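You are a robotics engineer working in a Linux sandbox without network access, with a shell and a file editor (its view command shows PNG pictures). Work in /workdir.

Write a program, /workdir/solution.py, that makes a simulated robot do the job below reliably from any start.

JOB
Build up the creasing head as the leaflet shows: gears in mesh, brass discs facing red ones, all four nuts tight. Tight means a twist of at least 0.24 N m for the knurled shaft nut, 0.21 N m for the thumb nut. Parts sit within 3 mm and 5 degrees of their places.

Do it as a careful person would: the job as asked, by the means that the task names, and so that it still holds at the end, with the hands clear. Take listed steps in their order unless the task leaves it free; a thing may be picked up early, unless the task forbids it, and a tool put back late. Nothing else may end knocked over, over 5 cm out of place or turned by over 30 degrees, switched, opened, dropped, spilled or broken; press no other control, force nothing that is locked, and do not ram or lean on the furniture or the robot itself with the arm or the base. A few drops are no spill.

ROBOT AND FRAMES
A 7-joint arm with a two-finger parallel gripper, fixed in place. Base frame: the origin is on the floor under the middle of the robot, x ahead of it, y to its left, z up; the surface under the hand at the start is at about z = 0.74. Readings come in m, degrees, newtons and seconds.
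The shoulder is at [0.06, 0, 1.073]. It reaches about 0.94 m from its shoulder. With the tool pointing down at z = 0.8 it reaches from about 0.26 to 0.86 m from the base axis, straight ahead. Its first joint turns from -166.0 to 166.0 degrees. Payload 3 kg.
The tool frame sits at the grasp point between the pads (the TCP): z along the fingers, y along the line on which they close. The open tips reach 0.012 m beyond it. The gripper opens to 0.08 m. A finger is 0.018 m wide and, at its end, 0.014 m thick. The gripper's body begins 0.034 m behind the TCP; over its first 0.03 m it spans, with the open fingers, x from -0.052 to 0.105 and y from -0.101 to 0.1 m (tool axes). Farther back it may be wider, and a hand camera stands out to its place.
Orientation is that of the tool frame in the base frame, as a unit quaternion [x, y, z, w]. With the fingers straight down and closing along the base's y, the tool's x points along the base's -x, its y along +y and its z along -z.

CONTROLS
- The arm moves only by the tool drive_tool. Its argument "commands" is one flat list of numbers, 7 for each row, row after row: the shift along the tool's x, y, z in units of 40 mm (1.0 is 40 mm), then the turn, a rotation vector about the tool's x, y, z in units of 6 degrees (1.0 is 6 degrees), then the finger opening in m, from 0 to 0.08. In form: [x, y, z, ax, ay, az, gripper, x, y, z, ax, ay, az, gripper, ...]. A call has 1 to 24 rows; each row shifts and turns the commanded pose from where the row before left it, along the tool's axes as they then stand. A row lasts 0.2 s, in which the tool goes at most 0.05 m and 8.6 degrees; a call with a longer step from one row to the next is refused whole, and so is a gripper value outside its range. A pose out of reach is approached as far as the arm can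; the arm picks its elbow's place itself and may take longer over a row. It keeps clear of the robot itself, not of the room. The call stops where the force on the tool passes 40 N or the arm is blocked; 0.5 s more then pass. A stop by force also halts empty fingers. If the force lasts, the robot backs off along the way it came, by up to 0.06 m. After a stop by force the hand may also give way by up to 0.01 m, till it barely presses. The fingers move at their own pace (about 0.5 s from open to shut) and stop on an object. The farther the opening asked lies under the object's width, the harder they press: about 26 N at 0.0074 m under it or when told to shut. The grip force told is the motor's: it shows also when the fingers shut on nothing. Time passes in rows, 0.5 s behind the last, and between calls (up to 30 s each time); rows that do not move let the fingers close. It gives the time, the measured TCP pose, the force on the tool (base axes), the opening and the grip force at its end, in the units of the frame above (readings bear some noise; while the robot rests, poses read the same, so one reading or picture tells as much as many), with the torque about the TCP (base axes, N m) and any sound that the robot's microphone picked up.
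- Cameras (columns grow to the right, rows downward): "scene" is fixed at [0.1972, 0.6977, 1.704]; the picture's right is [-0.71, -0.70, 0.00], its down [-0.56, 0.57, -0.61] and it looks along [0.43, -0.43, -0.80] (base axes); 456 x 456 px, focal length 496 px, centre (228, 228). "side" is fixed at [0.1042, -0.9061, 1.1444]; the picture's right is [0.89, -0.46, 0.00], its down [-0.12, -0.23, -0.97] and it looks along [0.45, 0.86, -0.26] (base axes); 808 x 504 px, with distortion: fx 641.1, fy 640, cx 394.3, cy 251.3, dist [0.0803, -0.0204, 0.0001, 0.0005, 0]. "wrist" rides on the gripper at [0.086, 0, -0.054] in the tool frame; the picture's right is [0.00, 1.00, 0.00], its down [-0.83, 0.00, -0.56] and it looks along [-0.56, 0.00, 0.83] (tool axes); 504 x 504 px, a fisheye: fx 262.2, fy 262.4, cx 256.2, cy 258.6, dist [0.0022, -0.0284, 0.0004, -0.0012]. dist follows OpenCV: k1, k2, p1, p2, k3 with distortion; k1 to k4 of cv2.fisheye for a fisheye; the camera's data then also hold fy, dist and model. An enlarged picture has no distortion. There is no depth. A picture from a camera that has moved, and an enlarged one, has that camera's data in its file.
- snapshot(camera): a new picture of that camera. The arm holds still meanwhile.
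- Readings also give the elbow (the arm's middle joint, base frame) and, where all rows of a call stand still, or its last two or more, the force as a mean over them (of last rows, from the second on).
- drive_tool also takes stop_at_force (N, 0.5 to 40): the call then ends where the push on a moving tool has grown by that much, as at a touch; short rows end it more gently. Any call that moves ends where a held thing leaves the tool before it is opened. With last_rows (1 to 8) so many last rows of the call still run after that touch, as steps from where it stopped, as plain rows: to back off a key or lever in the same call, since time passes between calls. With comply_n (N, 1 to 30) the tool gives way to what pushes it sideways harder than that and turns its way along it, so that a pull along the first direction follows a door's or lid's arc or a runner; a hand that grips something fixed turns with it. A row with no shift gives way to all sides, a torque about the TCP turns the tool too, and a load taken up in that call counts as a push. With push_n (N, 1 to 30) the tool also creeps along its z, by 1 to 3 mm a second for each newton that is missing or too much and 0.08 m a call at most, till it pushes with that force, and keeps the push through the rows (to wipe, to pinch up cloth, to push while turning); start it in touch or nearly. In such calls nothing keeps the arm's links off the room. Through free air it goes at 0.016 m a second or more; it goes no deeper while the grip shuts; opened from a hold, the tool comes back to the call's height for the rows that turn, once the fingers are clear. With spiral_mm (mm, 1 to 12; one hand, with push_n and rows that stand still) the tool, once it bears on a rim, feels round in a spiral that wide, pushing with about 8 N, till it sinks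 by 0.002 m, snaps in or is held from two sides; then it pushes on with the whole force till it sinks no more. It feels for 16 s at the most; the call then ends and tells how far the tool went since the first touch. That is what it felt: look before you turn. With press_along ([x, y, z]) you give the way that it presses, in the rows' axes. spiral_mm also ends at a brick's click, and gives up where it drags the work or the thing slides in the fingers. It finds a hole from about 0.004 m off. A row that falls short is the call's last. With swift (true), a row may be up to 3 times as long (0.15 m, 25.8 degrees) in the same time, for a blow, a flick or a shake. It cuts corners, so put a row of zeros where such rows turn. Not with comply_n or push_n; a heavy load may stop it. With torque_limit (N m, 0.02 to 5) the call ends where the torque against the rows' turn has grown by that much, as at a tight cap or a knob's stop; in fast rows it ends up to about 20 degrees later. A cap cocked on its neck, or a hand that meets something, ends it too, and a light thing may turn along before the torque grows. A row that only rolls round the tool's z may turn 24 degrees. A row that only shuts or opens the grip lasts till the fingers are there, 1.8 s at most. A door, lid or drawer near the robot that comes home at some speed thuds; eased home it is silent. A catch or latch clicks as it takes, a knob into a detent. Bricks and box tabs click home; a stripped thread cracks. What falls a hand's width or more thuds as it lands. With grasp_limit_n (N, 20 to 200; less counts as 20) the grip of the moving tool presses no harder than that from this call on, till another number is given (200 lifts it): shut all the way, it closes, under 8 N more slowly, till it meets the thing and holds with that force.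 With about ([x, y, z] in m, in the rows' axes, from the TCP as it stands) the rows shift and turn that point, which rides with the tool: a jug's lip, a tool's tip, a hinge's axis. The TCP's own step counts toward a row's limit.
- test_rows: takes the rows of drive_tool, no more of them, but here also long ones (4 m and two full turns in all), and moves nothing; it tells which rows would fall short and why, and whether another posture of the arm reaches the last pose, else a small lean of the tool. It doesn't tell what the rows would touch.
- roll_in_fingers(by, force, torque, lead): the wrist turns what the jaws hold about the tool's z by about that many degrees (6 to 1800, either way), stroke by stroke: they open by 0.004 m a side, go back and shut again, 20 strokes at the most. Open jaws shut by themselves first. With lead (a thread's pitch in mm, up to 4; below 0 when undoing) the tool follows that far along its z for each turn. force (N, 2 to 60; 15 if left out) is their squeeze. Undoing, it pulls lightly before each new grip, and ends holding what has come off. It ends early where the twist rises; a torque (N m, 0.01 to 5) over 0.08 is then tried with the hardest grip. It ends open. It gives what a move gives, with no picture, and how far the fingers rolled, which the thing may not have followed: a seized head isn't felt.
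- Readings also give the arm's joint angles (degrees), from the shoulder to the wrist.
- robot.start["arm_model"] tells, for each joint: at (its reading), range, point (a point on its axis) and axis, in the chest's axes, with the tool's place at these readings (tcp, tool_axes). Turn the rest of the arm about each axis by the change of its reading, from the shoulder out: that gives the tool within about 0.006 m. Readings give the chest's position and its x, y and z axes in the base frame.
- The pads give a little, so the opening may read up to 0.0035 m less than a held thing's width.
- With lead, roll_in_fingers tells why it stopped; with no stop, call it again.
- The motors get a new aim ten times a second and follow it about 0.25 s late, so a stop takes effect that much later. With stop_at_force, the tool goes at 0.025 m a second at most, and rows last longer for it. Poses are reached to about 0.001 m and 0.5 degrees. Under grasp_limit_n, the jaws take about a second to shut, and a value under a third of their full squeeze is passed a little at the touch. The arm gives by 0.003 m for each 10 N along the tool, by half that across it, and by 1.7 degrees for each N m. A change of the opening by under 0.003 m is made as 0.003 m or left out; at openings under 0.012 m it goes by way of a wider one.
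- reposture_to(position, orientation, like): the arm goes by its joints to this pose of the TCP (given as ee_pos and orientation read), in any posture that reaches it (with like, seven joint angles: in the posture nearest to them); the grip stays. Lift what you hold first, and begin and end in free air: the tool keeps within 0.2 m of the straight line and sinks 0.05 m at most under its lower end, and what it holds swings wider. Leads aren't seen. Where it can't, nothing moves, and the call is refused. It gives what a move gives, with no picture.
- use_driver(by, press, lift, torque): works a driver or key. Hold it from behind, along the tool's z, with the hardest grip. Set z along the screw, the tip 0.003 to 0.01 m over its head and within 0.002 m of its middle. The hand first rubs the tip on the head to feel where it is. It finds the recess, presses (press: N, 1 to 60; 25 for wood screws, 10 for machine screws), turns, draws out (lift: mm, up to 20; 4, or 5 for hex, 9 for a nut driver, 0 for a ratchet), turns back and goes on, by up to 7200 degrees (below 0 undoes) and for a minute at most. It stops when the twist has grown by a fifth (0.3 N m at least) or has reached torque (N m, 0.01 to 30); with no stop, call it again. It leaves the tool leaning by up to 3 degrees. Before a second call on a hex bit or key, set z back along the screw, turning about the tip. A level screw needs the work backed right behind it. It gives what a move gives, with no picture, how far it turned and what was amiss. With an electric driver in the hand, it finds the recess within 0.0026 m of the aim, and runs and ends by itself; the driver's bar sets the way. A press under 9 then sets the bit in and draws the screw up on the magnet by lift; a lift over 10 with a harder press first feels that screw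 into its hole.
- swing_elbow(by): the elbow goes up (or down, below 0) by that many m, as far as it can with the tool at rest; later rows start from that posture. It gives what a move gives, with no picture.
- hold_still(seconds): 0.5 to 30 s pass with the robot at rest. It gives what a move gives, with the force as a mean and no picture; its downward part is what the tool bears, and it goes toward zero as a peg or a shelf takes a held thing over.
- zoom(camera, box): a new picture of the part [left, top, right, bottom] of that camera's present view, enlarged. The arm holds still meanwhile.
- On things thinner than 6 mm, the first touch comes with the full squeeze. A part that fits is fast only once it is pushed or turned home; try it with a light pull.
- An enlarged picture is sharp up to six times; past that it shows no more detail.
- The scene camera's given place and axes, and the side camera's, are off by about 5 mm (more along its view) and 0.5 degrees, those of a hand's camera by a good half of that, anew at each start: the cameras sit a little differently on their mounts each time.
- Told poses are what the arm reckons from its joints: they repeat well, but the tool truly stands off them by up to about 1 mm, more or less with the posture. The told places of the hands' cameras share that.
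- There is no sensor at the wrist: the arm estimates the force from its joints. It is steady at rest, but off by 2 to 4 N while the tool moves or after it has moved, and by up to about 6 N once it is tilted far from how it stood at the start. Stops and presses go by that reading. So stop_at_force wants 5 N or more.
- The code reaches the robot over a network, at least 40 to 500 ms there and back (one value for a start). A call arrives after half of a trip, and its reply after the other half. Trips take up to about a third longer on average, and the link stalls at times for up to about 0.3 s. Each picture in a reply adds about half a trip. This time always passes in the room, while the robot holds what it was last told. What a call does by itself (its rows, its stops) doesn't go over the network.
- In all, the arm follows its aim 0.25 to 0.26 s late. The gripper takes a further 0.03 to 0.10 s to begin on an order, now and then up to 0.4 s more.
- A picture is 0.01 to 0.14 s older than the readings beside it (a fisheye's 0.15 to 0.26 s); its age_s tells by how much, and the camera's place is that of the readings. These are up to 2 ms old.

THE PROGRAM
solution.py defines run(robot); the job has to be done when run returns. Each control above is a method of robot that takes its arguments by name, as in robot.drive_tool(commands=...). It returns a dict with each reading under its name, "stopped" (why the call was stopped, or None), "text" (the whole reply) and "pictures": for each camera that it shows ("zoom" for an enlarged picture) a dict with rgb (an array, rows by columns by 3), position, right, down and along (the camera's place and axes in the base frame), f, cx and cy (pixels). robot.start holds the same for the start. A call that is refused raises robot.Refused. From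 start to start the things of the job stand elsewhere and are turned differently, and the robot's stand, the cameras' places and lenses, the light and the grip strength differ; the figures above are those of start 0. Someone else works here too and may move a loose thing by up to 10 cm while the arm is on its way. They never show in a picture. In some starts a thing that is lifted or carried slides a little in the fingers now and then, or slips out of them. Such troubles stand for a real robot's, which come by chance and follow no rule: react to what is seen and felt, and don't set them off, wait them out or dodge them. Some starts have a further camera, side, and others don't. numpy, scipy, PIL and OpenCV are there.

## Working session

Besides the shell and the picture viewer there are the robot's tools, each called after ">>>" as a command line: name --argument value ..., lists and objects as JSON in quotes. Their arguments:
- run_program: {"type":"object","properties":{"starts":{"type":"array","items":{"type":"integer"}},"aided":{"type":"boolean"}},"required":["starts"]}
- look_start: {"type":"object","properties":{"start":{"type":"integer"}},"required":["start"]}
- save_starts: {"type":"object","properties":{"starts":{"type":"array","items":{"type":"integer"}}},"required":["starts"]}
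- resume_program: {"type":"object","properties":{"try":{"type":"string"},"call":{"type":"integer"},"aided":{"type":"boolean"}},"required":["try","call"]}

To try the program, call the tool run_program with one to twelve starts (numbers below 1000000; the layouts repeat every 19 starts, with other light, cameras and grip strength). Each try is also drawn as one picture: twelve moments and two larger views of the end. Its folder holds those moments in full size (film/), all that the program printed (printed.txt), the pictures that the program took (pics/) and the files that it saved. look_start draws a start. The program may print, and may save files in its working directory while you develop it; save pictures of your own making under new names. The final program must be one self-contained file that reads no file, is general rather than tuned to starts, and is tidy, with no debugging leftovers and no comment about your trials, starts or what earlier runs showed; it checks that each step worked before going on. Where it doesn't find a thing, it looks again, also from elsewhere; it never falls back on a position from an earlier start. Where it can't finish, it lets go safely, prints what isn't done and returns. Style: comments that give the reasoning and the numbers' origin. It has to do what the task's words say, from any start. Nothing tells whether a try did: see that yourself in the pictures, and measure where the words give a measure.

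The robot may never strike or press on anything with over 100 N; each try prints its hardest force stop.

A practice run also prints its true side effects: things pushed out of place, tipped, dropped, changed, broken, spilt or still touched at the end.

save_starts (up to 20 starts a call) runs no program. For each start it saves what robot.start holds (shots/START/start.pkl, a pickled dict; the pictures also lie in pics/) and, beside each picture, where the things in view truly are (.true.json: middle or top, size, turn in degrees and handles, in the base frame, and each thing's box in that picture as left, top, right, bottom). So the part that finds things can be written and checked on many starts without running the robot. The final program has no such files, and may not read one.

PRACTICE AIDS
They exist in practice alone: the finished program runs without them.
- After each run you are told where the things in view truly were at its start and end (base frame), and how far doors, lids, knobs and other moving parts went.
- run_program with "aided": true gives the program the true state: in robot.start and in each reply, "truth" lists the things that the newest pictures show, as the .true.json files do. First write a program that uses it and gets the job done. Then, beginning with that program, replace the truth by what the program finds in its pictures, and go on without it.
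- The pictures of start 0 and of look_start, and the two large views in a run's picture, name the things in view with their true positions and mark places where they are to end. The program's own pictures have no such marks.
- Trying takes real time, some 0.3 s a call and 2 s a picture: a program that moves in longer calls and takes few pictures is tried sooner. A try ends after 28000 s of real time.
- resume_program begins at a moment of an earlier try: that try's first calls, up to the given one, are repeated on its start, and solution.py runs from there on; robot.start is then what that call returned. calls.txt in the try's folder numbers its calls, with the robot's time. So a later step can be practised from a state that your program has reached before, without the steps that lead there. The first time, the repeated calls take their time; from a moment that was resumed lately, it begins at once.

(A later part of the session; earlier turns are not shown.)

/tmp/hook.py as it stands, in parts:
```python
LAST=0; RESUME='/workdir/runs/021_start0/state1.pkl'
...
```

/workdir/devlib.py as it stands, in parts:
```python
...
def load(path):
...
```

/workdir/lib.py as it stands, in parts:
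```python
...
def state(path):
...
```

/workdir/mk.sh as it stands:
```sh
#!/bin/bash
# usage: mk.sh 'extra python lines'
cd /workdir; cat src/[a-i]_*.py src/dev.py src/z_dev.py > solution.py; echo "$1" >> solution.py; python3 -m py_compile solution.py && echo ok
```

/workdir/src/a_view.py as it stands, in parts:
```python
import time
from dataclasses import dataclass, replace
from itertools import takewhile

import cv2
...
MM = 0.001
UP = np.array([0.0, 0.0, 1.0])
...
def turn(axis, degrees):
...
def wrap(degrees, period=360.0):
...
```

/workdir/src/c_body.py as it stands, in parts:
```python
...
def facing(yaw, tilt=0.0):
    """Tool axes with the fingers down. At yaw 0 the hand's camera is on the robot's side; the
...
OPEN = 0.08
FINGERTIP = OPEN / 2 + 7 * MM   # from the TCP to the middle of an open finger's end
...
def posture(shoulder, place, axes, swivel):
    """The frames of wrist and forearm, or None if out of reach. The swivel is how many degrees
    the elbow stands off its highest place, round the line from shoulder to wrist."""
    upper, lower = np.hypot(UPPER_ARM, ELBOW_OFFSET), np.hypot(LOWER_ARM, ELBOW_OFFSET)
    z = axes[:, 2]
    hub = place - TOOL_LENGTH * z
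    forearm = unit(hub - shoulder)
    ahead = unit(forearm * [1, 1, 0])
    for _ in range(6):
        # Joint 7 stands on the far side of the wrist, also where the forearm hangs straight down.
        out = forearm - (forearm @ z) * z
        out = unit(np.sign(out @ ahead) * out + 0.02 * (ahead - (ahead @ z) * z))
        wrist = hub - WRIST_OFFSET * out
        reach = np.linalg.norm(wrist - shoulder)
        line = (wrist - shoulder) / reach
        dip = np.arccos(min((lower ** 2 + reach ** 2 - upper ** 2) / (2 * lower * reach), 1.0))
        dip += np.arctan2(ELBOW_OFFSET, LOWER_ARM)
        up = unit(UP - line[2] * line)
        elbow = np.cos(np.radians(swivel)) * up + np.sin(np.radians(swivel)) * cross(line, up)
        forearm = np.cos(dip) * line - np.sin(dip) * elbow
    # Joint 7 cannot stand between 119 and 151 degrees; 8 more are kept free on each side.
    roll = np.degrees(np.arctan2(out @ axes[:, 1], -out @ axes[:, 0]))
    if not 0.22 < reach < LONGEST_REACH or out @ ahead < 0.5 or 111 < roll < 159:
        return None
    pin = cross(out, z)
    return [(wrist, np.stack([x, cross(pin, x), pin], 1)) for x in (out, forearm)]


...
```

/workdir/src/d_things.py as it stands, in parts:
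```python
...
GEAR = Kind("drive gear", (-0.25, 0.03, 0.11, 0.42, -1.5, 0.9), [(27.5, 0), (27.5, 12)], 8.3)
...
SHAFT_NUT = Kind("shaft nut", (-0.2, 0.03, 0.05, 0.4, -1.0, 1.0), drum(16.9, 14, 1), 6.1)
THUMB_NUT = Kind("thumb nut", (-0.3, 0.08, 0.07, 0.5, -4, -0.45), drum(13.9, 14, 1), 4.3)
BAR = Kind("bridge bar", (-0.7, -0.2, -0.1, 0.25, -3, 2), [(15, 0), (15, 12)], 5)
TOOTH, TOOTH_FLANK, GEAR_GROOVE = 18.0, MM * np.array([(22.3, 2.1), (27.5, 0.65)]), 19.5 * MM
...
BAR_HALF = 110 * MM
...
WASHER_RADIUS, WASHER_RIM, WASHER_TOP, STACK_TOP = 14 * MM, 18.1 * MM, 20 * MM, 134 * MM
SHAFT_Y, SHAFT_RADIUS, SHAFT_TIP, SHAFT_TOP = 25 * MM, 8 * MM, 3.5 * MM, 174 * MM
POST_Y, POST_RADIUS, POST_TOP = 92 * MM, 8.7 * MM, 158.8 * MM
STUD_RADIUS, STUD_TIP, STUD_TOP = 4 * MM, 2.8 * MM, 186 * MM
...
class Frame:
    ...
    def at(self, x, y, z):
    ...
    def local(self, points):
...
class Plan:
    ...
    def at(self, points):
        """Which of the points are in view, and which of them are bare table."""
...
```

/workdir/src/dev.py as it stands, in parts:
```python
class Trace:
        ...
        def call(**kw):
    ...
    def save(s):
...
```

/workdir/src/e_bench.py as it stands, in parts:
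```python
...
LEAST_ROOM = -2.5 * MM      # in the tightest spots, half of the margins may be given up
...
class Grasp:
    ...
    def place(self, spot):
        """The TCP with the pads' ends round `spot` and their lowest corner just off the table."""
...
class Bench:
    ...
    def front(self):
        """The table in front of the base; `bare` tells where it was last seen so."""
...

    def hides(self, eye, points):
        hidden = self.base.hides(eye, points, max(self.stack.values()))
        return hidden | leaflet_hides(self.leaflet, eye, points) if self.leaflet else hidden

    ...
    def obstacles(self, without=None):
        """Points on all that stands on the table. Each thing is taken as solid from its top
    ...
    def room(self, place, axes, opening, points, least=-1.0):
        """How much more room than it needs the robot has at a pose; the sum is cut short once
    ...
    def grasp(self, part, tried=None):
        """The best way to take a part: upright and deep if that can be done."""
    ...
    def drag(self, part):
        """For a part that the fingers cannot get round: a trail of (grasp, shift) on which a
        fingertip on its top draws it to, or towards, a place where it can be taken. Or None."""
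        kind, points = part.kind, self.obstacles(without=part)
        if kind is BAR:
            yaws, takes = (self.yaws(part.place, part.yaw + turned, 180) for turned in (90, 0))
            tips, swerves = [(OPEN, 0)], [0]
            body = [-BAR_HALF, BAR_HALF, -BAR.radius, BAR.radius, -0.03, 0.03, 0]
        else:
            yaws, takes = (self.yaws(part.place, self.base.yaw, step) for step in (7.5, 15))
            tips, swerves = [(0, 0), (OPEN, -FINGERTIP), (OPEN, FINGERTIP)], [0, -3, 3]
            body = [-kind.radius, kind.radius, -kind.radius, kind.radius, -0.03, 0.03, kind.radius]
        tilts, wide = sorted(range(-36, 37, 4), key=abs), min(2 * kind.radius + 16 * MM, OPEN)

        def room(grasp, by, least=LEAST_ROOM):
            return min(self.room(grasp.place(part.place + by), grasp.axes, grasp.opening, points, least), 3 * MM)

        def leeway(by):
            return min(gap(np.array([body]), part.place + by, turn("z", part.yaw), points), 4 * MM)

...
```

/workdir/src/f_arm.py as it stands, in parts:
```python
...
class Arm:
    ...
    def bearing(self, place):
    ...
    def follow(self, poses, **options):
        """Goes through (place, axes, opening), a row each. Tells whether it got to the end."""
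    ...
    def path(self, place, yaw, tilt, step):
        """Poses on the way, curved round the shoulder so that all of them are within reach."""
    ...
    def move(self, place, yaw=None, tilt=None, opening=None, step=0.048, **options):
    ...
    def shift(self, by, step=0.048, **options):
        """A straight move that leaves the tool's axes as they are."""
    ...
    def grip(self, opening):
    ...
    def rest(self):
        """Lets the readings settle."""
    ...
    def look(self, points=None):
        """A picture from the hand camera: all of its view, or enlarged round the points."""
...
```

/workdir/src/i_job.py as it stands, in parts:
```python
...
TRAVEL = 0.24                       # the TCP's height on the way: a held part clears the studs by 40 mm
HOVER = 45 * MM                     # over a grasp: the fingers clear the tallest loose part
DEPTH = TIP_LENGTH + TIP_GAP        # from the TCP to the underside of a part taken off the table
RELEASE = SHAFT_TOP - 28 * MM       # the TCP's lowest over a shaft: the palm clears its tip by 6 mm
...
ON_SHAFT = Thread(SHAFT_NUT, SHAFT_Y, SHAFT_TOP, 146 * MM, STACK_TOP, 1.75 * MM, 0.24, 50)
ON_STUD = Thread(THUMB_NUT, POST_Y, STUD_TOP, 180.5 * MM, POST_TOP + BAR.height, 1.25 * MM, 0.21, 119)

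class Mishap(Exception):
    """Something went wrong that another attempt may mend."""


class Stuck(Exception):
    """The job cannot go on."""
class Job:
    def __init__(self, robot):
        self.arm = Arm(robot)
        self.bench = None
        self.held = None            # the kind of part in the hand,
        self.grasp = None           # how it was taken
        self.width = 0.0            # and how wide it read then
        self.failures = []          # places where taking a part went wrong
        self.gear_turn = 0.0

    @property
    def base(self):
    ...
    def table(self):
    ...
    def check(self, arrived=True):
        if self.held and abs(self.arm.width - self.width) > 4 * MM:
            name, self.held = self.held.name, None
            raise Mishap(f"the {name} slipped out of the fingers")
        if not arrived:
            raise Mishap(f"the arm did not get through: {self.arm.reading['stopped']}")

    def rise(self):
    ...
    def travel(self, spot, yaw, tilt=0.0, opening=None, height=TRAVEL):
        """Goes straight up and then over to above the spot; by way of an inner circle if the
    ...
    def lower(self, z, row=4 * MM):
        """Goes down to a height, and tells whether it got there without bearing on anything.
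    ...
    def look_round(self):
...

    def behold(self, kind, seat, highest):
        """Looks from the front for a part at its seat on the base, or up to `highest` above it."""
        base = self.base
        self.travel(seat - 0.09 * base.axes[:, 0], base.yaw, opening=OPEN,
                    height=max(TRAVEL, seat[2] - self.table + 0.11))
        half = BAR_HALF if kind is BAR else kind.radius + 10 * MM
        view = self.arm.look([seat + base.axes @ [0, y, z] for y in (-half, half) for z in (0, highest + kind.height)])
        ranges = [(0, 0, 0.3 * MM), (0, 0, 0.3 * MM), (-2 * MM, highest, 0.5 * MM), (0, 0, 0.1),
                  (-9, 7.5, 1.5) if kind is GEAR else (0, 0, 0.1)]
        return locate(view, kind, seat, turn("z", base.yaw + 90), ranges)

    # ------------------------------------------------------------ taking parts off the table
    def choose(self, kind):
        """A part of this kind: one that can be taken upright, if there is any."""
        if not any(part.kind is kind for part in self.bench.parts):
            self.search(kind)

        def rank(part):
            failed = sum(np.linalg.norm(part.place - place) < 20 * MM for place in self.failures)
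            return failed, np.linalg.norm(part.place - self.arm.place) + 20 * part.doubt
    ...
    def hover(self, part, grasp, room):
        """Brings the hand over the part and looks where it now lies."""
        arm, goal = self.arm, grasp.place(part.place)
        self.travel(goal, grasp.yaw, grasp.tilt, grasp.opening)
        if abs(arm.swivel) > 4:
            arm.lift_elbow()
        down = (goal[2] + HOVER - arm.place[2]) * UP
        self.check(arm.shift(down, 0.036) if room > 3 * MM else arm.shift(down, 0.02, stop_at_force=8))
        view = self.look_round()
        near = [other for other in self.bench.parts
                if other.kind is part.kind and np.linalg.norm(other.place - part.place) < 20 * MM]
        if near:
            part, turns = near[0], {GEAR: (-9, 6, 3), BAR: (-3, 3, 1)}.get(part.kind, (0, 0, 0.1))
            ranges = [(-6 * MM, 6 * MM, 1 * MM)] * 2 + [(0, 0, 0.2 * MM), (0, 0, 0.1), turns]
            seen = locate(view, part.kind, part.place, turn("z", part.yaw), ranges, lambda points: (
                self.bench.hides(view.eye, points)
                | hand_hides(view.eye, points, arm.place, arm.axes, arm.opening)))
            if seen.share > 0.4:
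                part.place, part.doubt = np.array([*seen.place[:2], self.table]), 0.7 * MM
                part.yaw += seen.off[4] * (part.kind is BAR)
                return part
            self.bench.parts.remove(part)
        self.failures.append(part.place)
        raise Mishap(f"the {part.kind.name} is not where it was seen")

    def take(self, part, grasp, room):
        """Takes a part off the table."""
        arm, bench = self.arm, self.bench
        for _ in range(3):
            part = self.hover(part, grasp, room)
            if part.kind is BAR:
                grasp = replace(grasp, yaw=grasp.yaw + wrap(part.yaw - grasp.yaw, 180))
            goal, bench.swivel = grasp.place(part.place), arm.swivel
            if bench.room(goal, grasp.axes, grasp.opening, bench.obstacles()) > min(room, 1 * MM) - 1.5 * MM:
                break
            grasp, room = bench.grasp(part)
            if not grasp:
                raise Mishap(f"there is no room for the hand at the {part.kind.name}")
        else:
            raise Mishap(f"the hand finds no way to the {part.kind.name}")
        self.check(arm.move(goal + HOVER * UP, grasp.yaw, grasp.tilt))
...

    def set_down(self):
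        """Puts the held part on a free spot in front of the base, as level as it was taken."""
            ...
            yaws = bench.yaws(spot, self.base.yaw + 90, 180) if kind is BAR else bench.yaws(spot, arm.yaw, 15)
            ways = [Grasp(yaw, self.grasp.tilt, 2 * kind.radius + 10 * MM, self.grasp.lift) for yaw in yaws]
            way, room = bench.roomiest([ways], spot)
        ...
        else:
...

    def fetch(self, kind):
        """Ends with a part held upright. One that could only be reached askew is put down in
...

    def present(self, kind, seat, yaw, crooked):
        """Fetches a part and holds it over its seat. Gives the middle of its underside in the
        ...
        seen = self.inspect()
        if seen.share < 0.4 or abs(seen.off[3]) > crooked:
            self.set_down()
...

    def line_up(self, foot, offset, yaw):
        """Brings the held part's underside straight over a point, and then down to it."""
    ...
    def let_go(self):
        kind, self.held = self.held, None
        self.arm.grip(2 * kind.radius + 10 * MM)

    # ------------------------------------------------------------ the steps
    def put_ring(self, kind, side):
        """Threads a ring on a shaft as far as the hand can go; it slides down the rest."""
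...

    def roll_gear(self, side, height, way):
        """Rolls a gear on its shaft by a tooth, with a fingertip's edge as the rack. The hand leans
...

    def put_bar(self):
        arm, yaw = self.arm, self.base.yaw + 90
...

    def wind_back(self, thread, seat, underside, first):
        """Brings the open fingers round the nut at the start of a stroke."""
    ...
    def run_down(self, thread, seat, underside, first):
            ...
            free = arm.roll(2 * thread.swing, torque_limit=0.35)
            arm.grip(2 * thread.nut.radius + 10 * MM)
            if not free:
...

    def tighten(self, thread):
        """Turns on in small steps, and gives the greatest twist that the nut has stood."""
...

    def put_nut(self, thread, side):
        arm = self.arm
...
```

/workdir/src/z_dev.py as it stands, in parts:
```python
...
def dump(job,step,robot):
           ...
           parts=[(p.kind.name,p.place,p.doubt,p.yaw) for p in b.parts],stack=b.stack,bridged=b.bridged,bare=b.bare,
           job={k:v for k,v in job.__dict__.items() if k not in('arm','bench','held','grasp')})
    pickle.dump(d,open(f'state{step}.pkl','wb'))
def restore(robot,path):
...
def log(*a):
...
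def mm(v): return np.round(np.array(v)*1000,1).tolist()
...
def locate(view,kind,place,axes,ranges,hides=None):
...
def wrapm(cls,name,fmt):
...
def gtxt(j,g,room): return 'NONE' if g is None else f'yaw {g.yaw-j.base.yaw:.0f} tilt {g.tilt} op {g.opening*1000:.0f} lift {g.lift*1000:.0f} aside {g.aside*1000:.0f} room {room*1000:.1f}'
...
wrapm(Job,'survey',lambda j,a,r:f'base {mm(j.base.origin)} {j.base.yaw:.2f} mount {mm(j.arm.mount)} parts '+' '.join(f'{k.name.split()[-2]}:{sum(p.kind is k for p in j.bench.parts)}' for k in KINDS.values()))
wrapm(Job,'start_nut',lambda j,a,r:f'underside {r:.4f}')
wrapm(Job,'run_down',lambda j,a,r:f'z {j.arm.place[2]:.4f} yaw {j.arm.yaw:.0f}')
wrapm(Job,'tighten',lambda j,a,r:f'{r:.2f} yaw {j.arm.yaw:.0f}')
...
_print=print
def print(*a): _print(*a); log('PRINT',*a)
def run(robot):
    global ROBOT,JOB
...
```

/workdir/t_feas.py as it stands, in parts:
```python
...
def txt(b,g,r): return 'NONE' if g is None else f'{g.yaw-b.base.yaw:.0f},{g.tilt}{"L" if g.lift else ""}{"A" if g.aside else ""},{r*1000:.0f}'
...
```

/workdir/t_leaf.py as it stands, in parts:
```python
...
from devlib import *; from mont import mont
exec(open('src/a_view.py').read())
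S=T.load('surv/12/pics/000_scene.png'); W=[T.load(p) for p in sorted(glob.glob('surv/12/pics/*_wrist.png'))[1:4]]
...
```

```bash
cd /workdir && python3 - <<'EOF'
p='src/i_job.py'; s=open(p).read()
def sub(a,b,n=1):
    global s
    assert s.count(a)>=1,a
    s=s.replace(a,b) if n==0 else s.replace(a,b,n)
def between(a,b,new):
    global s
    i=s.index(a); j=s.index(b,i) if b else len(s)
    s=s[:i]+new+s[j:]

sub('''        self.failures = []          # places where taking a part went wrong
        self.gear_turn = 0.0
''','''        self.left_at = None         # where a part left the fingers in the present step
        self.failures = []          # places where taking a part went wrong
        self.gear_turn = 0.0        # how the first gear's teeth stand
        self.underside = 0.0        # the height of the nut that is being run down
''')
sub('''            name, self.held = self.held.name, None
''','''            name, self.held, self.left_at = self.held.name, None, self.arm.place
''')
between('    def behold(','    # ------------------------------------------------------------ taking','''    def behold(self, kind, seat):
        """Looks for a part at its seat on the base or up to 16 mm above it: from the front, and
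        if that shows it badly, from either side of the front. Gives the best sighting."""
        highest, half = 16 * MM, BAR_HALF if kind is BAR else kind.radius + 10 * MM
        corners = [seat + self.base.axes @ [0, y, z] for y in (-half, half) for z in (0, highest + kind.height)]
        ranges = [(0, 0, 0.3 * MM), (0, 0, 0.3 * MM), (-2 * MM, highest, 0.5 * MM), (0, 0, 0.1),
                  (-9, 7.5, 1.5) if kind is GEAR else (0, 0, 0.1)]
        sightings = []
        for yaw in self.base.yaw + np.array([0, 20, -20]):
            self.travel(seat - turn("z", yaw) @ [0.09, 0, 0], yaw, opening=OPEN,
                        height=max(TRAVEL, seat[2] - self.table + 0.11))
            sightings.append(locate(self.arm.look(corners), kind, seat, turn("z", self.base.yaw + 90), ranges))
            if sightings[-1].share > SURE:
                break
        return max(sightings, key=lambda seen: seen.share)

    def look_for_lost(self, kind, seat):
        """If a part left the fingers over its seat in an earlier attempt: where it sits, or None."""
        if not self.held and self.left_at is not None and np.hypot(*(self.left_at - seat)[:2]) < 30 * MM:
            seen = self.behold(kind, seat)
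            if seen.share > SURE:
                return seen
        return None

''')
sub('''class Mishap(Exception):''','''SURE = 0.4                          # the share of an outline that shows beyond doubt that the part is there


def seated(seen, slack=2.5 * MM):
    return seen.share > 0.3 and abs(seen.off[2]) < slack


class Mishap(Exception):''')
sub("            if seen.share > 0.4:\n                part.place,","            if seen.share > SURE:\n                part.place,")
sub("if seen.share < 0.4 or abs","if seen.share < SURE or abs")
between('    def fetch(','    def present(','''    def drag(self, part, trail):
        """Draws a part along a trail with a fingertip on its top."""
        arm, bench = self.arm, self.bench
        for _ in range(3):
            part = self.hover(part, trail[0][0], 0.0)
            bench.swivel, points = arm.swivel, bench.obstacles(without=part)
            poses = [(touch.place(part.place + by), touch.axes, touch.opening) for touch, by in trail]
            poses = list(takewhile(lambda pose: bench.room(*pose, points) > LEAST_ROOM, poses))
            if len(poses) > 2:
                break
            trail = bench.drag(part)
            if not trail:
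                raise Mishap(f"there is no room for a fingertip on the {part.kind.name}")
        else:
            raise Mishap(f"the fingertip finds no way to the {part.kind.name}")
        start = poses[0][0]
        self.check(arm.move(start + HOVER * UP, trail[0][0].yaw, trail[0][0].tilt))
        if not self.lower(start[2] + 4 * MM) or self.lower(start[2] - 4 * MM, 1 * MM):
            raise Mishap(f"the fingertip did not meet the {part.kind.name} at its top")
        # The arm gives, so 2.5 mm more make a press of about 7 N; the pad grips better than the table.
        press = (arm.place[2] - start[2] - 2.5 * MM) * UP
        arm.shift(-2.5 * MM * UP)
        arm.follow([(place + press, axes, opening) for place, axes, opening in poses[1:]], stop_at_force=20)
        part.place, part.doubt = part.place + trail[len(poses) - 1][1], 8 * MM
        self.check(arm.shift(HOVER * UP, 0.02))
        self.look_round()

    def get_at(self, part, grasp, room, wanted):
        """Takes a part, or drags it if there is less room than wanted for that and a way to do so."""
        trail = None if room > wanted else self.bench.drag(part)
        if trail:
            self.drag(part, trail)
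        elif grasp:
            self.take(part, grasp, room)
        return bool(trail or grasp)

    def make_room(self):
        """Brings parts into the open that the hand could hardly take once the stacks have grown."""
        bench, left = self.bench, []
        for count in range(12):
            if self.held:
                self.set_down()
            bench.swivel = 0.0
            cramped = [part for part in bench.parts if part not in left and bench.built_up(part).grasp(part)[1] < 1 * MM]
            if not cramped:
                return
            wanted = 0.0 if cramped[0].doubt < 8 * MM and count == 0 else LEAST_ROOM
            if not self.get_at(cramped[0], *bench.grasp(cramped[0]), wanted):
                left.append(cramped[0])

    def fetch(self, kind):
        """Ends with a part held upright. One that could only be reached askew is put down in
        the open and taken anew."""
        for count in range(6):
            if self.held and not self.grasp.plain:
                self.set_down()
            if self.held:
                return
            if not self.get_at(*self.choose(kind), LEAST_ROOM if count else -0.5 * MM):
                raise Stuck(f"the hand cannot get at the {kind.name}")
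        raise Mishap(f"the {kind.name} could not be taken upright")

''')
sub('''        kind, self.held = self.held, None
        self.arm.grip(2''','''        kind, self.held, self.left_at = self.held, None, self.arm.place
        self.arm.grip(2''')
between('    def put_ring(','    def roll_gear(','''    def thread_ring(self, kind, side, seat):
        """Threads a ring on a shaft as far as the hand can go; it slides down the rest."""
        yaw = self.base.yaw + 90
        offset, turned = self.present(kind, seat, yaw, 4.0)
        if kind is GEAR and side > 0:
            yaw += wrap(TOOTH / 2 - self.gear_turn - turned, TOOTH)
        self.line_up(self.base.at(0, side * SHAFT_Y, SHAFT_TOP + 6 * MM), offset, yaw)
        if not self.lower(max(self.table + RELEASE, seat[2] + offset[2] + 2 * MM)):
            raise Mishap(f"the {kind.name} did not go over the shaft")
        self.let_go()
        return self.behold(kind, seat)

    def put_ring(self, kind, side):
        seat = self.base.at(0, side * SHAFT_Y, self.bench.stack[side])
        seen = self.look_for_lost(kind, seat) or self.thread_ring(kind, side, seat)
        if kind is GEAR and side > 0:
            # Where teeth have landed on teeth, a roll of either gear lets the upper one drop in.
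            for roll in ((-1, 26 * MM, 1), (1, 34 * MM, 1), (-1, 26 * MM, -1), (1, 34 * MM, -1)):
                if not seated(seen):
                    self.roll_gear(*roll)
                    seen = self.behold(kind, seat)
        if not seated(seen):
            raise Stuck(f"the {kind.name} has not gone down to its seat")
        self.gear_turn = seen.off[4]
        self.bench.stack[side] += kind.height

''')
between('    def put_bar(','    def wind_back(','''    def lay_bar(self, seat):
        yaw = self.base.yaw + 90
        offset, _ = self.present(BAR, seat, yaw, 2.5)
        self.line_up(self.base.at(0, 0, STUD_TOP + 8 * MM), offset, yaw)
        self.lower(seat[2] + offset[2] - 2 * MM, 1.5 * MM)
        if self.arm.place[2] - offset[2] > seat[2] + 4 * MM:
            raise Mishap("the bar did not go over the studs")
        self.let_go()
        return self.behold(BAR, seat)

    def put_bar(self):
        seat = self.base.at(0, 0, POST_TOP)
        if not seated(self.look_for_lost(BAR, seat) or self.lay_bar(seat)):
            raise Stuck("the bar does not lie on the posts")
        self.bench.bridged = True

    def stroke_start(self, thread, side):
        """A nut's seat, and the yaw at which each stroke begins. On a shaft, the palm has to swing
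        between the posts; on a stud only the last joint's range counts."""
        seat = self.base.at(0, side * thread.y, thread.seat)
        return seat, (self.base.yaw + 90 if thread is ON_SHAFT else self.arm.bearing(seat) + 45) + thread.swing

    def start_nut(self, thread, side):
        """Sets a nut on its thread and turns it in till a light pull no longer lifts it."""
        arm, sweep = self.arm, 2 * thread.swing
        seat, first = self.stroke_start(thread, side)
        if self.look_for_lost(thread.nut, seat):
            return
        offset, _ = self.present(thread.nut, seat, first, 2.5)
        start = self.table + thread.start + offset[2]
        # The camera is least sure along its line of sight, so that is the way to try other places.
        for nudge in (0, 1.3 * MM, -2.6 * MM):
            offset[0] += nudge
            self.line_up(seat + (thread.tip - thread.seat + 5 * MM) * UP, offset, first)
            if self.lower(start + 4 * MM, 2.5 * MM):
                self.lower(start - 4 * MM, 1 * MM)
            if arm.place[2] < start + 2.5 * MM:
                break
            self.check(arm.shift((self.table + thread.tip + offset[2] + 5 * MM - arm.place[2]) * UP, 0.01))
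        else:
            raise Mishap(f"the {thread.nut.name} did not go over the tip")
        touch = arm.place[2] - offset[2]
        feed = thread.pitch * sweep / 360
        poses = []
        for share in np.linspace(0, 1, int(sweep / 8) + 2):
            axes = facing(first - share * sweep)
            poses.append((np.array([*seat[:2], touch - 1.5 * MM - share * feed]) - axes @ offset, axes, 0.0))
        self.check(arm.follow(poses))
        low = arm.reading["ee_pos"][2]
        arm.shift(4 * MM * UP, 1.1 * MM)
        arm.rest()
        risen = arm.reading["ee_pos"][2] - low
        arm.shift(-2.5 * MM * UP)
        self.check()
        if risen > 1.5 * MM:
            raise Mishap(f"the thread did not take the {thread.nut.name}")
        self.let_go()
        self.underside = touch - feed

''')
between('    def wind_back(','    def tighten(','''    def wind_back(self, thread, seat, first):
        """Brings the open fingers round the nut at the start of a stroke."""
        arm = self.arm
        self.check(arm.roll(arm.yaw - first))
        self.check(arm.move(np.array([*seat[:2], max(self.underside, seat[2] + 1 * MM) + DEPTH]), first, 0.0))

    def run_down(self, thread, seat, first):
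        """Turns the nut stroke by stroke till the twist rises, or a turn more than it should take."""
        arm, free = self.arm, True
        while free and self.underside > seat[2] - thread.pitch:
            self.wind_back(thread, seat, first)
            arm.grip(0.0)
            free = arm.roll(2 * thread.swing, torque_limit=0.35)
            arm.grip(loose(thread.nut))
            self.underside -= thread.pitch * thread.swing / 180

''')
between('    def put_nut(',None,'''    def screw_nut(self, thread, side):
        """Runs a started nut down and tightens it, till it is both seen at its seat and felt tight."""
        arm, nut = self.arm, thread.nut
        seat, first = self.stroke_start(thread, side)
        seen = self.behold(nut, seat) if np.linalg.norm(arm.place - seat) > 40 * MM else None
        for _ in range(4):
            if seen:
                self.underside = seen.place[2]
                self.travel(seat, first, opening=loose(nut))
                self.check(self.lower(max(self.underside, seat[2] + 1 * MM) + DEPTH))
            self.run_down(thread, seat, first)
            self.wind_back(thread, seat, first)
            twist = self.tighten(thread)
            seen = self.behold(nut, seat)
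            if seated(seen, 1.5 * MM) and twist > thread.twist + 0.02:
                return
        raise Stuck(f"the {nut.name} does not get tight")

    def steps(self):
        """The steps in the leaflet's order: what each is called, and the call that does it."""
        sides = {-1: "by the red label", 1: "by the yellow label"}

        def nuts(thread):
            return [(f"{verb} the {thread.nut.name} {sides[side]}", action, thread, side)
                    for side in sides for verb, action in (("start", self.start_nut), ("tighten", self.screw_nut))]

        rings = [(f"put a {kind.name} on the shaft {sides[side]}", self.put_ring, kind, side)
                 for layer in LAYERS for side, kind in zip(sides, layer)]
        return ([("find the parts", self.survey), ("make room", self.make_room)] + rings
                + nuts(ON_SHAFT) + [("lay the bridge bar on", self.put_bar)] + nuts(ON_STUD))

    def attempt(self, action, *arguments):
        """Does a step. After a mishap the hand goes up, has a look, and begins the step anew."""
        self.left_at = None
        for _ in range(10):
            try:
                return action(*arguments)
            except Mishap as mishap:
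                print(f"Trying again: {mishap}.")
            with suppress(Mishap):
                self.rise()
            if not self.held:
                self.arm.grip(OPEN)
                self.look_round()
        raise Stuck("too many attempts went wrong")

    def withdraw(self):
        """Puts down what is still held, and takes the hand up and away from the work."""
        if self.bench:
            for _ in range(3):
                with suppress(Mishap, Stuck):
                    if self.held:
                        self.set_down()
            with suppress(Mishap):
                self.travel(self.base.at(-0.18, 0, 0), self.base.yaw, height=0.3)


def run(robot):
    job = Job(robot)
    steps = job.steps()
    try:
        while steps:
            job.attempt(*steps[0][1:])
            steps.pop(0)
        print("The creasing head is built up, and its four nuts are tight.")
    except (Stuck, robot.Refused) as reason:
        print(f"Stopped: {reason}. Not done: " + "; ".join(step[0] for step in steps) + ".")
    with suppress(robot.Refused):
        job.withdraw()
''')
sub("arm.grip(2 * thread.nut.radius + 10 * MM)","arm.grip(loose(thread.nut))",0)
sub("self.arm.grip(2 * kind.radius + 10 * MM)","self.arm.grip(loose(kind))")
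sub("self.grasp.tilt, 2 * kind.radius + 10 * MM,","self.grasp.tilt, loose(kind),")
sub('''def seated(''','''def loose(kind):
    """An opening that frees a part and still keeps the fingers off its neighbours."""
    return 2 * kind.radius + 10 * MM


def seated(''')
sub('''            wanted = 0.0 if cramped[0].doubt < 8 * MM and count == 0 else LEAST_ROOM
            if not self.get_at(cramped[0], *bench.grasp(cramped[0]), wanted):
''','''            if not self.get_at(cramped[0], *bench.grasp(cramped[0])):
''')
sub("        for count in range(12):\n","        for _ in range(12):\n")
sub('''    def get_at(self, part, grasp, room, wanted):
        """Takes a part, or drags it if there is less room than wanted for that and a way to do so."""
        trail = None if room > wanted else self.bench.drag(part)
''','''    def get_at(self, part, grasp, room):
        """Takes a part, or drags it to a better place. A grasp that eats into the margins is
        only made where dragging has been tried or cannot be done. Tells whether there was a way."""
        wanted = LEAST_ROOM if part.kind in self.dragged else 0.0
        trail = None if room > wanted else self.bench.drag(part)
''')
sub("        for count in range(6):\n","        for _ in range(6):\n")
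sub("self.get_at(*self.choose(kind), LEAST_ROOM if count else -0.5 * MM)","self.get_at(*self.choose(kind))")
sub('''        arm, bench = self.arm, self.bench
        for _ in range(3):
            part = self.hover(part, trail''','''        arm, bench = self.arm, self.bench
        self.dragged.append(part.kind)
        for _ in range(3):
            part = self.hover(part, trail''')
sub("        self.gear_turn = 0.0        #","        self.dragged = []           # kinds of which one has been dragged\n        self.gear_turn = 0.0        #")
open(p,'w').write(s)

p='src/e_bench.py'; s=open(p).read()
sub('''    def hides(self, eye, points):
''','''    def built_up(self, part):
        """The bench at its fullest when that part's turn comes."""
        later = copy(self)
        later.parts, later.stack, later.bridged = [part], {-1: STACK_TOP, 1: STACK_TOP}, part.kind is THUMB_NUT
        return later

    def hides(self, eye, points):
''')
open(p,'w').write(s)
p='src/a_view.py'; s=open(p).read()
sub("import time\n","import time\nfrom contextlib import suppress\nfrom copy import copy\n")
open(p,'w').write(s)

p='src/z_dev.py'; s=open(p).read()
sub("job={k:v for k,v in job.__dict__.items() if k not in('arm','bench','held','grasp')})","job={k:v for k,v in job.__dict__.items() if k not in('arm','bench','held','grasp','dragged')})")
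sub("wrapm(Job,'start_nut',lambda j,a,r:f'underside {r:.4f}')","wrapm(Job,'start_nut',lambda j,a,r:f'underside {j.underside-j.table:.4f}')\nwrapm(Job,'drag',lambda j,a,r:f'{a[0].kind.name} by {mm(a[1][-1][1]@j.base.axes)} now '+str([mm(j.base.local(p.place)[:2]) for p in j.bench.parts if p.kind is a[0].kind]))\nwrapm(Job,'roll_gear',lambda j,a,r:str(a))\nwrapm(Job,'get_at',lambda j,a,r:f'{a[0].kind.name} {gtxt(j,a[1],a[2])}')")
sub("f'z {j.arm.place[2]:.4f} yaw {j.arm.yaw:.0f}')","f'z {j.arm.place[2]:.4f} yaw {j.arm.yaw:.0f} underside {j.underside-j.table:.4f}')")
between("def run(robot):",None,'''_attempt=Job.attempt
def run(robot):
    global ROBOT,JOB
    robot=ROBOT=Trace(robot); t0=time.time(); k=0
    try:
        if RESUME: JOB,first=restore(robot,RESUME)
        else:
            JOB=Job(robot); JOB.attempt(JOB.survey); first=FIRST
        job=JOB
        if HOOK: HOOK(job)
        try:
            for k,(name,*call) in enumerate(job.steps()):
                if k<first or k in SKIP: continue
                if k>=LAST: break
                dump(job,k,robot); log(f'== {k} {name}')
                if ABSENT and call[0]==job.put_ring and k%ABSENT==0:
                    log('absent:'); job.behold(call[1],job.base.at(0,call[2]*SHAFT_Y,job.bench.stack[call[2]]))
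                job.attempt(*call)
            else: k+=1
            dump(job,k,robot)
        except (Stuck,robot.Refused) as e: print('STUCK',k,e)
        job.withdraw(); _print('done',k,f'sim {robot.last["clock"]:.0f}s real {time.time()-t0:.0f}s')
    except Exception as e:
        _print(traceback.format_exc()[-700:]); log(traceback.format_exc())
    robot.save()
HOOK=None; RESUME=None; LAST=99; FIRST=1; SKIP=(); ABSENT=0
''')
open(p,'w').write(s)
EOF
./mk.sh ''
```

```text
ok
```

```bash
cd /workdir && python3 - <<'EOF'
p='src/i_job.py'; s=open(p).read()
s=s.replace("            if self.held and not self.grasp.plain:\n","            if self.held and not (self.held is kind and self.grasp.plain):\n")
open(p,'w').write(s)
EOF
./mk.sh 'LAST=2'
```

```text
ok
```

>>> run_program --starts '[5,18,10,17]'

```text
start 5: the program ran to its end; ended at 89 s after 36 calls; force stops 0; side effects: none; picture: runs/023_start5/film.png
truly, at the start (base frame, m): drive gear middle [0.496, 0.221, 0.746], turned -43.0 degrees; short blue spacer middle [0.613, -0.273, 0.746], turned -51.0 degrees; brass creasing disc middle [0.729, 0.385, 0.747], turned 44.0 degrees; long yellow spacer middle [0.474, 0.133, 0.754], turned 111.0 degrees; brass creasing disc middle [0.621, 0.453, 0.747], turned 81.0 degrees; medium green spacer middle [0.498, 0.053, 0.75], turned 121.0 degrees; brass creasing disc middle [0.524, 0.507, 0.747], turned -155.0 degrees; drive gear middle [0.638, 0.26, 0.746], turned -83.0 degrees; short blue spacer middle [0.747, -0.034, 0.746], turned 87.0 degrees; red grooved disc middle [0.717, -0.272, 0.747], turned 138.0 degrees; long yellow spacer middle [0.797, 0.195, 0.754], turned -75.0 degrees; red grooved disc middle [0.557, -0.39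, 0.747], turned 142.0 degrees; medium green spacer middle [0.716, 0.488, 0.75], turned -176.0 degrees; red grooved disc middle [0.659, -0.126, 0.747], turned 12.0 degrees; bridge bar middle [0.639, 0.093, 0.746], turned -93.0 degrees; knurled shaft nut middle [0.895, -0.209, 0.747], turned -88.0 degrees
truly, at the end (base frame, m): drive gear middle [0.496, 0.221, 0.746], turned -43.0 degrees; short blue spacer middle [0.613, -0.273, 0.746], turned -51.0 degrees; brass creasing disc middle [0.729, 0.385, 0.747], turned 44.0 degrees; long yellow spacer middle [0.474, 0.133, 0.754], turned 111.0 degrees; brass creasing disc middle [0.621, 0.453, 0.747], turned 81.0 degrees; medium green spacer middle [0.498, 0.053, 0.75], turned 121.0 degrees; brass creasing disc middle [0.524, 0.507, 0.747], turned -155.0 degrees; drive gear middle [0.638, 0.26, 0.746], turned -83.0 degrees; short blue spacer middle [0.747, -0.034, 0.746], turned 87.0 degrees; red grooved disc middle [0.717, -0.272, 0.747], turned 138.0 degrees; long yellow spacer middle [0.797, 0.195, 0.754], turned -75.0 degrees; red grooved disc middle [0.557, -0.39, 0.747], turned 142.0 degrees; medium green spacer middle [0.716, 0.488, 0.75], turned -176.0 degrees; red grooved disc middle [0.659, -0.126, 0.747], turned 12.0 degrees; bridge bar middle [0.591, 0.106, 0.746], turned -93.0 degrees; knurled shaft nut middle [0.895, -0.209, 0.747], turned -88.0 degrees
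done 2 sim 89s real 103s

start 18: the program ran to its end; ended at 75 s after 24 calls; force stops 0; side effects: none; picture: runs/023_start18/film.png
truly, at the start (base frame, m): drive gear middle [0.326, -0.273, 0.746], turned 130.0 degrees; short blue spacer middle [0.095, -0.81, 0.746], turned 128.0 degrees; brass creasing disc middle [0.429, -0.455, 0.747], turned -6.0 degrees; long yellow spacer middle [0.501, -0.639, 0.754], turned 40.0 degrees; brass creasing disc middle [0.816, -0.339, 0.747], turned -111.0 degrees; medium green spacer middle [0.168, -0.495, 0.75], turned 37.0 degrees; brass creasing disc middle [0.61, -0.428, 0.747], turned 47.0 degrees; drive gear middle [0.604, -0.273, 0.746], turned 84.0 degrees; short blue spacer middle [0.543, -0.587, 0.746], turned 85.0 degrees; red grooved disc middle [0.273, -0.676, 0.747], turned -90.0 degrees; long yellow spacer middle [0.565, -0.341, 0.754], turned 135.0 degrees; red grooved disc middle [0.159, -0.75, 0.747], turned -82.0 degrees; medium green spacer middle [0.578, -0.498, 0.75], turned -15.0 degrees; red grooved disc middle [0.079, -0.578, 0.747], turned -99.0 degrees; bridge bar middle [0.231, -0.468, 0.746], turned -48.0 degrees; knurled shaft nut middle [0.504, -0.711, 0.747], turned 63.0 degrees
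truly, at the end (base frame, m): drive gear middle [0.326, -0.273, 0.746], turned 130.0 degrees; short blue spacer middle [0.095, -0.81, 0.746], turned 128.0 degrees; brass creasing disc middle [0.429, -0.455, 0.747], turned -6.0 degrees; long yellow spacer middle [0.501, -0.639, 0.754], turned 40.0 degrees; brass creasing disc middle [0.816, -0.339, 0.747], turned -111.0 degrees; medium green spacer middle [0.168, -0.495, 0.75], turned 37.0 degrees; brass creasing disc middle [0.61, -0.428, 0.747], turned 47.0 degrees; drive gear middle [0.604, -0.273, 0.746], turned 84.0 degrees; short blue spacer middle [0.543, -0.587, 0.746], turned 85.0 degrees; red grooved disc middle [0.273, -0.676, 0.747], turned -90.0 degrees; long yellow spacer middle [0.565, -0.341, 0.754], turned 135.0 degrees; red grooved disc middle [0.159, -0.75, 0.747], turned -82.0 degrees; medium green spacer middle [0.578, -0.498, 0.75], turned -15.0 degrees; red grooved disc middle [0.079, -0.578, 0.747], turned -99.0 degrees; bridge bar middle [0.231, -0.468, 0.746], turned -48.0 degrees; knurled shaft nut middle [0.504, -0.711, 0.747], turned 63.0 degrees
done 2 sim 75s real 109s

start 10: the program ran to its end; ended at 97 s after 33 calls; force stops 0; side effects: none; picture: runs/023_start10/film.png
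truly, at the start (base frame, m): drive gear middle [0.713, 0.367, 0.746], turned 153.0 degrees; short blue spacer middle [0.561, -0.289, 0.746], turned 105.0 degrees; brass creasing disc middle [0.637, 0.088, 0.747], turned -82.0 degrees; long yellow spacer middle [0.722, -0.251, 0.754], turned -134.0 degrees; brass creasing disc middle [0.431, 0.166, 0.747], turned -43.0 degrees; medium green spacer middle [0.573, -0.346, 0.75], turned -14.0 degrees; brass creasing disc middle [0.822, 0.102, 0.747], turned -145.0 degrees; drive gear middle [0.6, -0.113, 0.746], turned 64.0 degrees; short blue spacer middle [0.746, -0.512, 0.746], turned -76.0 degrees; red grooved disc middle [0.657, -0.394, 0.747], turned -111.0 degrees; long yellow spacer middle [0.747, 0.144, 0.754], turned 64.0 degrees; red grooved disc middle [0.854, -0.162, 0.747], turned 67.0 degrees; medium green spacer middle [0.842, 0.361, 0.75], turned 10.0 degrees; red grooved disc middle [0.64, -0.25, 0.747], turned -18.0 degrees; bridge bar middle [0.498, -0.133, 0.746], turned 84.0 degrees; knurled shaft nut middle [0.82, -0.25, 0.747], turned -94.0 degrees
truly, at the end (base frame, m): drive gear middle [0.713, 0.367, 0.746], turned 153.0 degrees; short blue spacer middle [0.561, -0.289, 0.746], turned 105.0 degrees; brass creasing disc middle [0.637, 0.088, 0.747], turned -82.0 degrees; long yellow spacer middle [0.722, -0.251, 0.754], turned -134.0 degrees; brass creasing disc middle [0.431, 0.166, 0.747], turned -43.0 degrees; medium green spacer middle [0.573, -0.346, 0.75], turned -14.0 degrees; brass creasing disc middle [0.822, 0.102, 0.747], turned -145.0 degrees; drive gear middle [0.6, -0.113, 0.746], turned 64.0 degrees; short blue spacer middle [0.746, -0.512, 0.746], turned -76.0 degrees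; red grooved disc middle [0.657, -0.394, 0.747], turned -111.0 degrees; long yellow spacer middle [0.747, 0.144, 0.754], turned 64.0 degrees; red grooved disc middle [0.854, -0.162, 0.747], turned 67.0 degrees; medium green spacer middle [0.842, 0.361, 0.75], turned 10.0 degrees; red grooved disc middle [0.64, -0.25, 0.747], turned -18.0 degrees; bridge bar middle [0.498, -0.133, 0.746], turned 84.0 degrees; knurled shaft nut middle [0.82, -0.25, 0.747], turned -94.0 degrees
Trying again: the fingertip did not meet the red disc at its top.
done 2 sim 97s real 104s

start 17: the program ran to its end; ended at 82 s after 36 calls; force stops 0; side effects: none; picture: runs/023_start17/film.png
truly, at the start (base frame, m): drive gear middle [0.628, 0.231, 0.746], turned 79.0 degrees; short blue spacer middle [0.79, -0.388, 0.746], turned -149.0 degrees; brass creasing disc middle [0.478, 0.046, 0.747], turned 53.0 degrees; long yellow spacer middle [0.595, -0.32, 0.754], turned 15.0 degrees; brass creasing disc middle [0.538, 0.3, 0.747], turned 35.0 degrees; medium green spacer middle [0.893, -0.225, 0.75], turned 119.0 degrees; brass creasing disc middle [0.576, 0.1, 0.747], turned 136.0 degrees; drive gear middle [0.67, 0.107, 0.746], turned -82.0 degrees; short blue spacer middle [0.494, -0.232, 0.746], turned 90.0 degrees; red grooved disc middle [0.722, -0.505, 0.747], turned 86.0 degrees; long yellow spacer middle [0.743, 0.22, 0.754], turned 159.0 degrees; red grooved disc middle [0.638, -0.461, 0.747], turned 138.0 degrees; medium green spacer middle [0.629, 0.296, 0.75], turned -166.0 degrees; red grooved disc middle [0.705, -0.292, 0.747], turned -133.0 degrees; bridge bar middle [0.572, -0.075, 0.746], turned 85.0 degrees; knurled shaft nut middle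 [0.645, -0.378, 0.747], turned 174.0 degrees
truly, at the end (base frame, m): drive gear middle [0.628, 0.231, 0.746], turned 79.0 degrees; short blue spacer middle [0.79, -0.388, 0.746], turned -149.0 degrees; brass creasing disc middle [0.478, 0.046, 0.747], turned 53.0 degrees; long yellow spacer middle [0.595, -0.32, 0.754], turned 15.0 degrees; brass creasing disc middle [0.538, 0.3, 0.747], turned 35.0 degrees; medium green spacer middle [0.893, -0.225, 0.75], turned 119.0 degrees; brass creasing disc middle [0.576, 0.1, 0.747], turned 136.0 degrees; drive gear middle [0.67, 0.107, 0.746], turned -82.0 degrees; short blue spacer middle [0.494, -0.232, 0.746], turned 90.0 degrees; red grooved disc middle [0.722, -0.505, 0.747], turned 86.0 degrees; long yellow spacer middle [0.743, 0.22, 0.754], turned 159.0 degrees; red grooved disc middle [0.638, -0.461, 0.747], turned 138.0 degrees; medium green spacer middle [0.629, 0.296, 0.75], turned -166.0 degrees; red grooved disc middle [0.705, -0.292, 0.747], turned -133.0 degrees; bridge bar middle [0.538, -0.057, 0.746], turned 85.0 degrees; knurled shaft nut middle [0.645, -0.378, 0.747], turned 174.0 degrees
done 2 sim 82s real 97s
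```

```bash
cd /workdir && for s in 5 18 10 17; do echo "-- $s"; cut -c1-220 runs/023_start$s/log.txt; done; python3 tr.py 023_start10 22 33
```

```text
-- 5
[22 41s] feel_table 0.7391 was 0.7391 F [ 0.5 -0.3  0. ]
[22 41s] survey base [711.1, 99.5, 739.1] 0.02 mount [1.2, 3.0, -0.7, -3.9, -3.8, -0.7] parts drive:2 blue:2 yellow:2 green:2 brass:3 red:3 shaft:2 thumb:2 bridge:1
[22 41s] == 1 make room
[26 67s]    hover bridge bar share 0.51 [0.2, 1.5, 0.0] [0.0, -1.4]
[34 82s] drag bridge bar by [-48.3, 12.9, 0.0] now [[-118.0, 6.2]]
[34 82s] get_at bridge bar NONE
-- 18
[22 38s] feel_table 0.7391 was 0.7382 F [ 0.3 -0.3  3.1]
[22 38s] survey base [431.1, -572.8, 739.1] -45.02 mount [-0.3, 4.3, -2.0, -5.2, -6.9, -2.0] parts drive:2 blue:2 yellow:2 green:2 brass:3 red:3 shaft:2 thumb:2 bridge:1
[22 38s] == 1 make room
[22 38s] get_at shaft nut NONE
-- 10
[22 44s] feel_table 0.7391 was 0.7399 F [-1.   1.8  4.4]
[22 44s] survey base [709.5, -99.7, 739.1] -0.01 mount [1.2, 0.4, 0.9, -3.2, -1.0, -4.4] parts drive:2 blue:2 yellow:2 green:2 brass:3 red:3 shaft:2 thumb:2 bridge:1
[22 44s] == 1 make room
[26 78s]    hover red disc share 0.78 [-0.1, -0.1, -0.0] [-0.0, -0.0]
[29 86s] PRINT Trying again: the fingertip did not meet the red disc at its top.
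-- 17
[22 38s] feel_table 0.7388 was 0.7397 F [-0.1 -0.1 -0.2]
[22 38s] survey base [660.3, -151.2, 738.8] -0.05 mount [-0.0, -4.4, -0.8, -7.3, -5.7, -2.9] parts drive:2 blue:2 yellow:2 green:2 brass:3 red:3 shaft:2 thumb:2 bridge:1
[22 38s] == 1 make room
[26 63s]    hover bridge bar share 0.63 [0.4, -0.6, -0.1] [0.0, -0.0]
[34 76s] drag bridge bar by [-34.6, 20.0, 0.0] now [[-121.7, 93.6]]
[34 76s] get_at bridge bar NONE
22 h 1 [0, 0, 0] 0 | [566.6, -200.3, 752.4] 166.0 [-1.0, 1.8, 4.4] 0.16 0.0 
23 d 6 [-0.2, -1.3, -226.7] 0 | [565.8, -200.6, 979.1] 166.0 [0.8, 2.5, 2.3] 0.04 0.0 
24 d 19 [-46.8, -185.7, 0.0] 151 | [841.8, -115.9, 979.2] 14.8 [-0.4, 1.9, 1.5] 0.02 0.0798 
25 d 9 [0.0, 0.0, 167.3] 0 | [841.7, -115.4, 811.5] 15.1 [-0.2, 1.1, 2.0] 0.1 0.0798 
27 d 1 [-0.2, -0.4, -0.2] 0 | [841.9, -117.1, 811.5] 15.1 [-1.1, 0.8, 2.7] 0.19 0.0798 
28 d 11 [0.0, 0.0, 41.0] 0 | [842.1, -116.8, 771.0] 15.1 [-1.5, 2.5, 2.8] -0.02 0.0798 
29 d 9 [0.0, 0.0, 8.0] 0 | [842.3, -117.0, 766.0] 14.9 [-0.5, 2.0, 3.6] 0.09 0.0798 
30 d 6 [0.0, 0.0, -216.3] 0 | [840.7, -116.0, 978.4] 15.2 [-3.0, 0.0, 2.2] 0.0 0.0798 
31 d 1 [0.0, 0.0, 0.0] 0 | [840.8, -116.1, 978.4] 15.2 [-3.1, 0.2, 1.9] 0.03 0.0798 
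33 d 7 [305.1, 62.6, -61.4] 15 | [529.8, -98.7, 1039.3] -0.3 [-1.3, 0.8, 3.1] 0.02 0.0798 
```

```bash
cd /workdir && python3 - <<'EOF'
p='src/e_bench.py'; s=open(p).read()
a='''            tips, swerves = [(0, 0), (OPEN, -FINGERTIP), (OPEN, FINGERTIP)], [0, -3, 3]
'''
assert a in s
s=s.replace(a,'''            # Standing 10 mm off the part's middle gains reach, and does not yet tip it.
            tips = [(0, 0)] + [(OPEN, side * (FINGERTIP + off)) for off in (0, 10 * MM) for side in (-1, 1)]
            swerves = [0, -3, 3]
''')
open(p,'w').write(s)
EOF
cat > /tmp/t.py <<'EOF'
import sys; sys.path.insert(0,'/workdir')
from t_feas import *
b=state('runs/023_start18/state2.pkl'); d=pickle.load(open('runs/023_start18/state2.pkl','rb'))
b.shoulder=np.add(d['start']["arm_model"]["point"][1], d['start']["chest position"]); print(b.shoulder)
p=[q for q in b.parts if q.kind is SHAFT_NUT and abs(b.base.local(q.place)[0]-0.15)<0.01][0]
print(b.base.local(p.place),p.doubt); p0=p.place.copy()
for dx,dy in eval(sys.argv[1]):
    p.place=p0+b.base.axes@[dx*MM,dy*MM,0]
    for it in range(4):
        t0=time.time(); d=b.drag(p); t1=time.time()
        if d is None: print(dx,dy,'no drag'); break
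        t,by=d[-1]; old=p.place; p.place=p.place+by; g,r=b.grasp(p); pts=b.obstacles(without=p)
        print(dx,dy,(b.base.local(old)[:2]*1000).round(),'by',(by@b.base.axes*1000).round()[:2],f'yaw {d[0][0].yaw-b.base.yaw:.0f}..{t.yaw-b.base.yaw:.0f} tilt {d[0][0].tilt}..{t.tilt} op {t.opening} aside {t.aside:.3f}','->',txt(b,g,r),f'{t1-t0:.0f}s','minroom',round(1000*min(b.room(t.place(old+by),t.axes,t.opening,pts) for t,by in d),1),flush=True)
        if g: break
EOF
(python3 /tmp/t.py '[(0,0),(3,0),(0,3)]' > /tmp/f1 & python3 /tmp/t.py '[(-3,0),(0,-3),(5,-5)]' > /tmp/f2; wait; cat /tmp/f1 /tmp/f2)
```

```text
[0.06   0.0001 1.0731]
[ 0.1496 -0.0475  0.    ] 0.002053016338388746
0 0 [150. -47.] by [-45.   0.] yaw 45..39 tilt 0..14 op 0.08 aside 0.057 -> -38,0LA,-1 23s minroom -2.3
3 0 [153. -47.] by [-50.   0.] yaw 45..39 tilt 0..14 op 0.08 aside 0.057 -> 45,0L,-0 25s minroom -2.2
0 3 [150. -44.] by [-45.   0.] yaw 22..40 tilt -4..14 op 0.08 aside 0.057 -> -38,0LA,-1 27s minroom -2.1
[0.06   0.0001 1.0731]
[ 0.1496 -0.0475  0.    ] 0.002053016338388746
-3 0 [147. -47.] by [-50.   0.] yaw 30..36 tilt -4..12 op 0.08 aside 0.047 -> 45,0L,-1 23s minroom -2.3
0 -3 [150. -50.] by [-45.   0.] yaw 45..36 tilt 0..12 op 0.08 aside 0.057 -> NONE 24s minroom -2.3
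0 -3 [105. -50.] by [ 0. 20.] yaw 172..166 tilt 0..0 op 0.08 aside -0.047 -> 22,4LA,1 18s minroom 3.1
5 -5 [155. -52.] by [-55.  -0.] yaw 38..38 tilt -4..14 op 0.08 aside 0.057 -> 45,0L,-0 25s minroom -2.3
```

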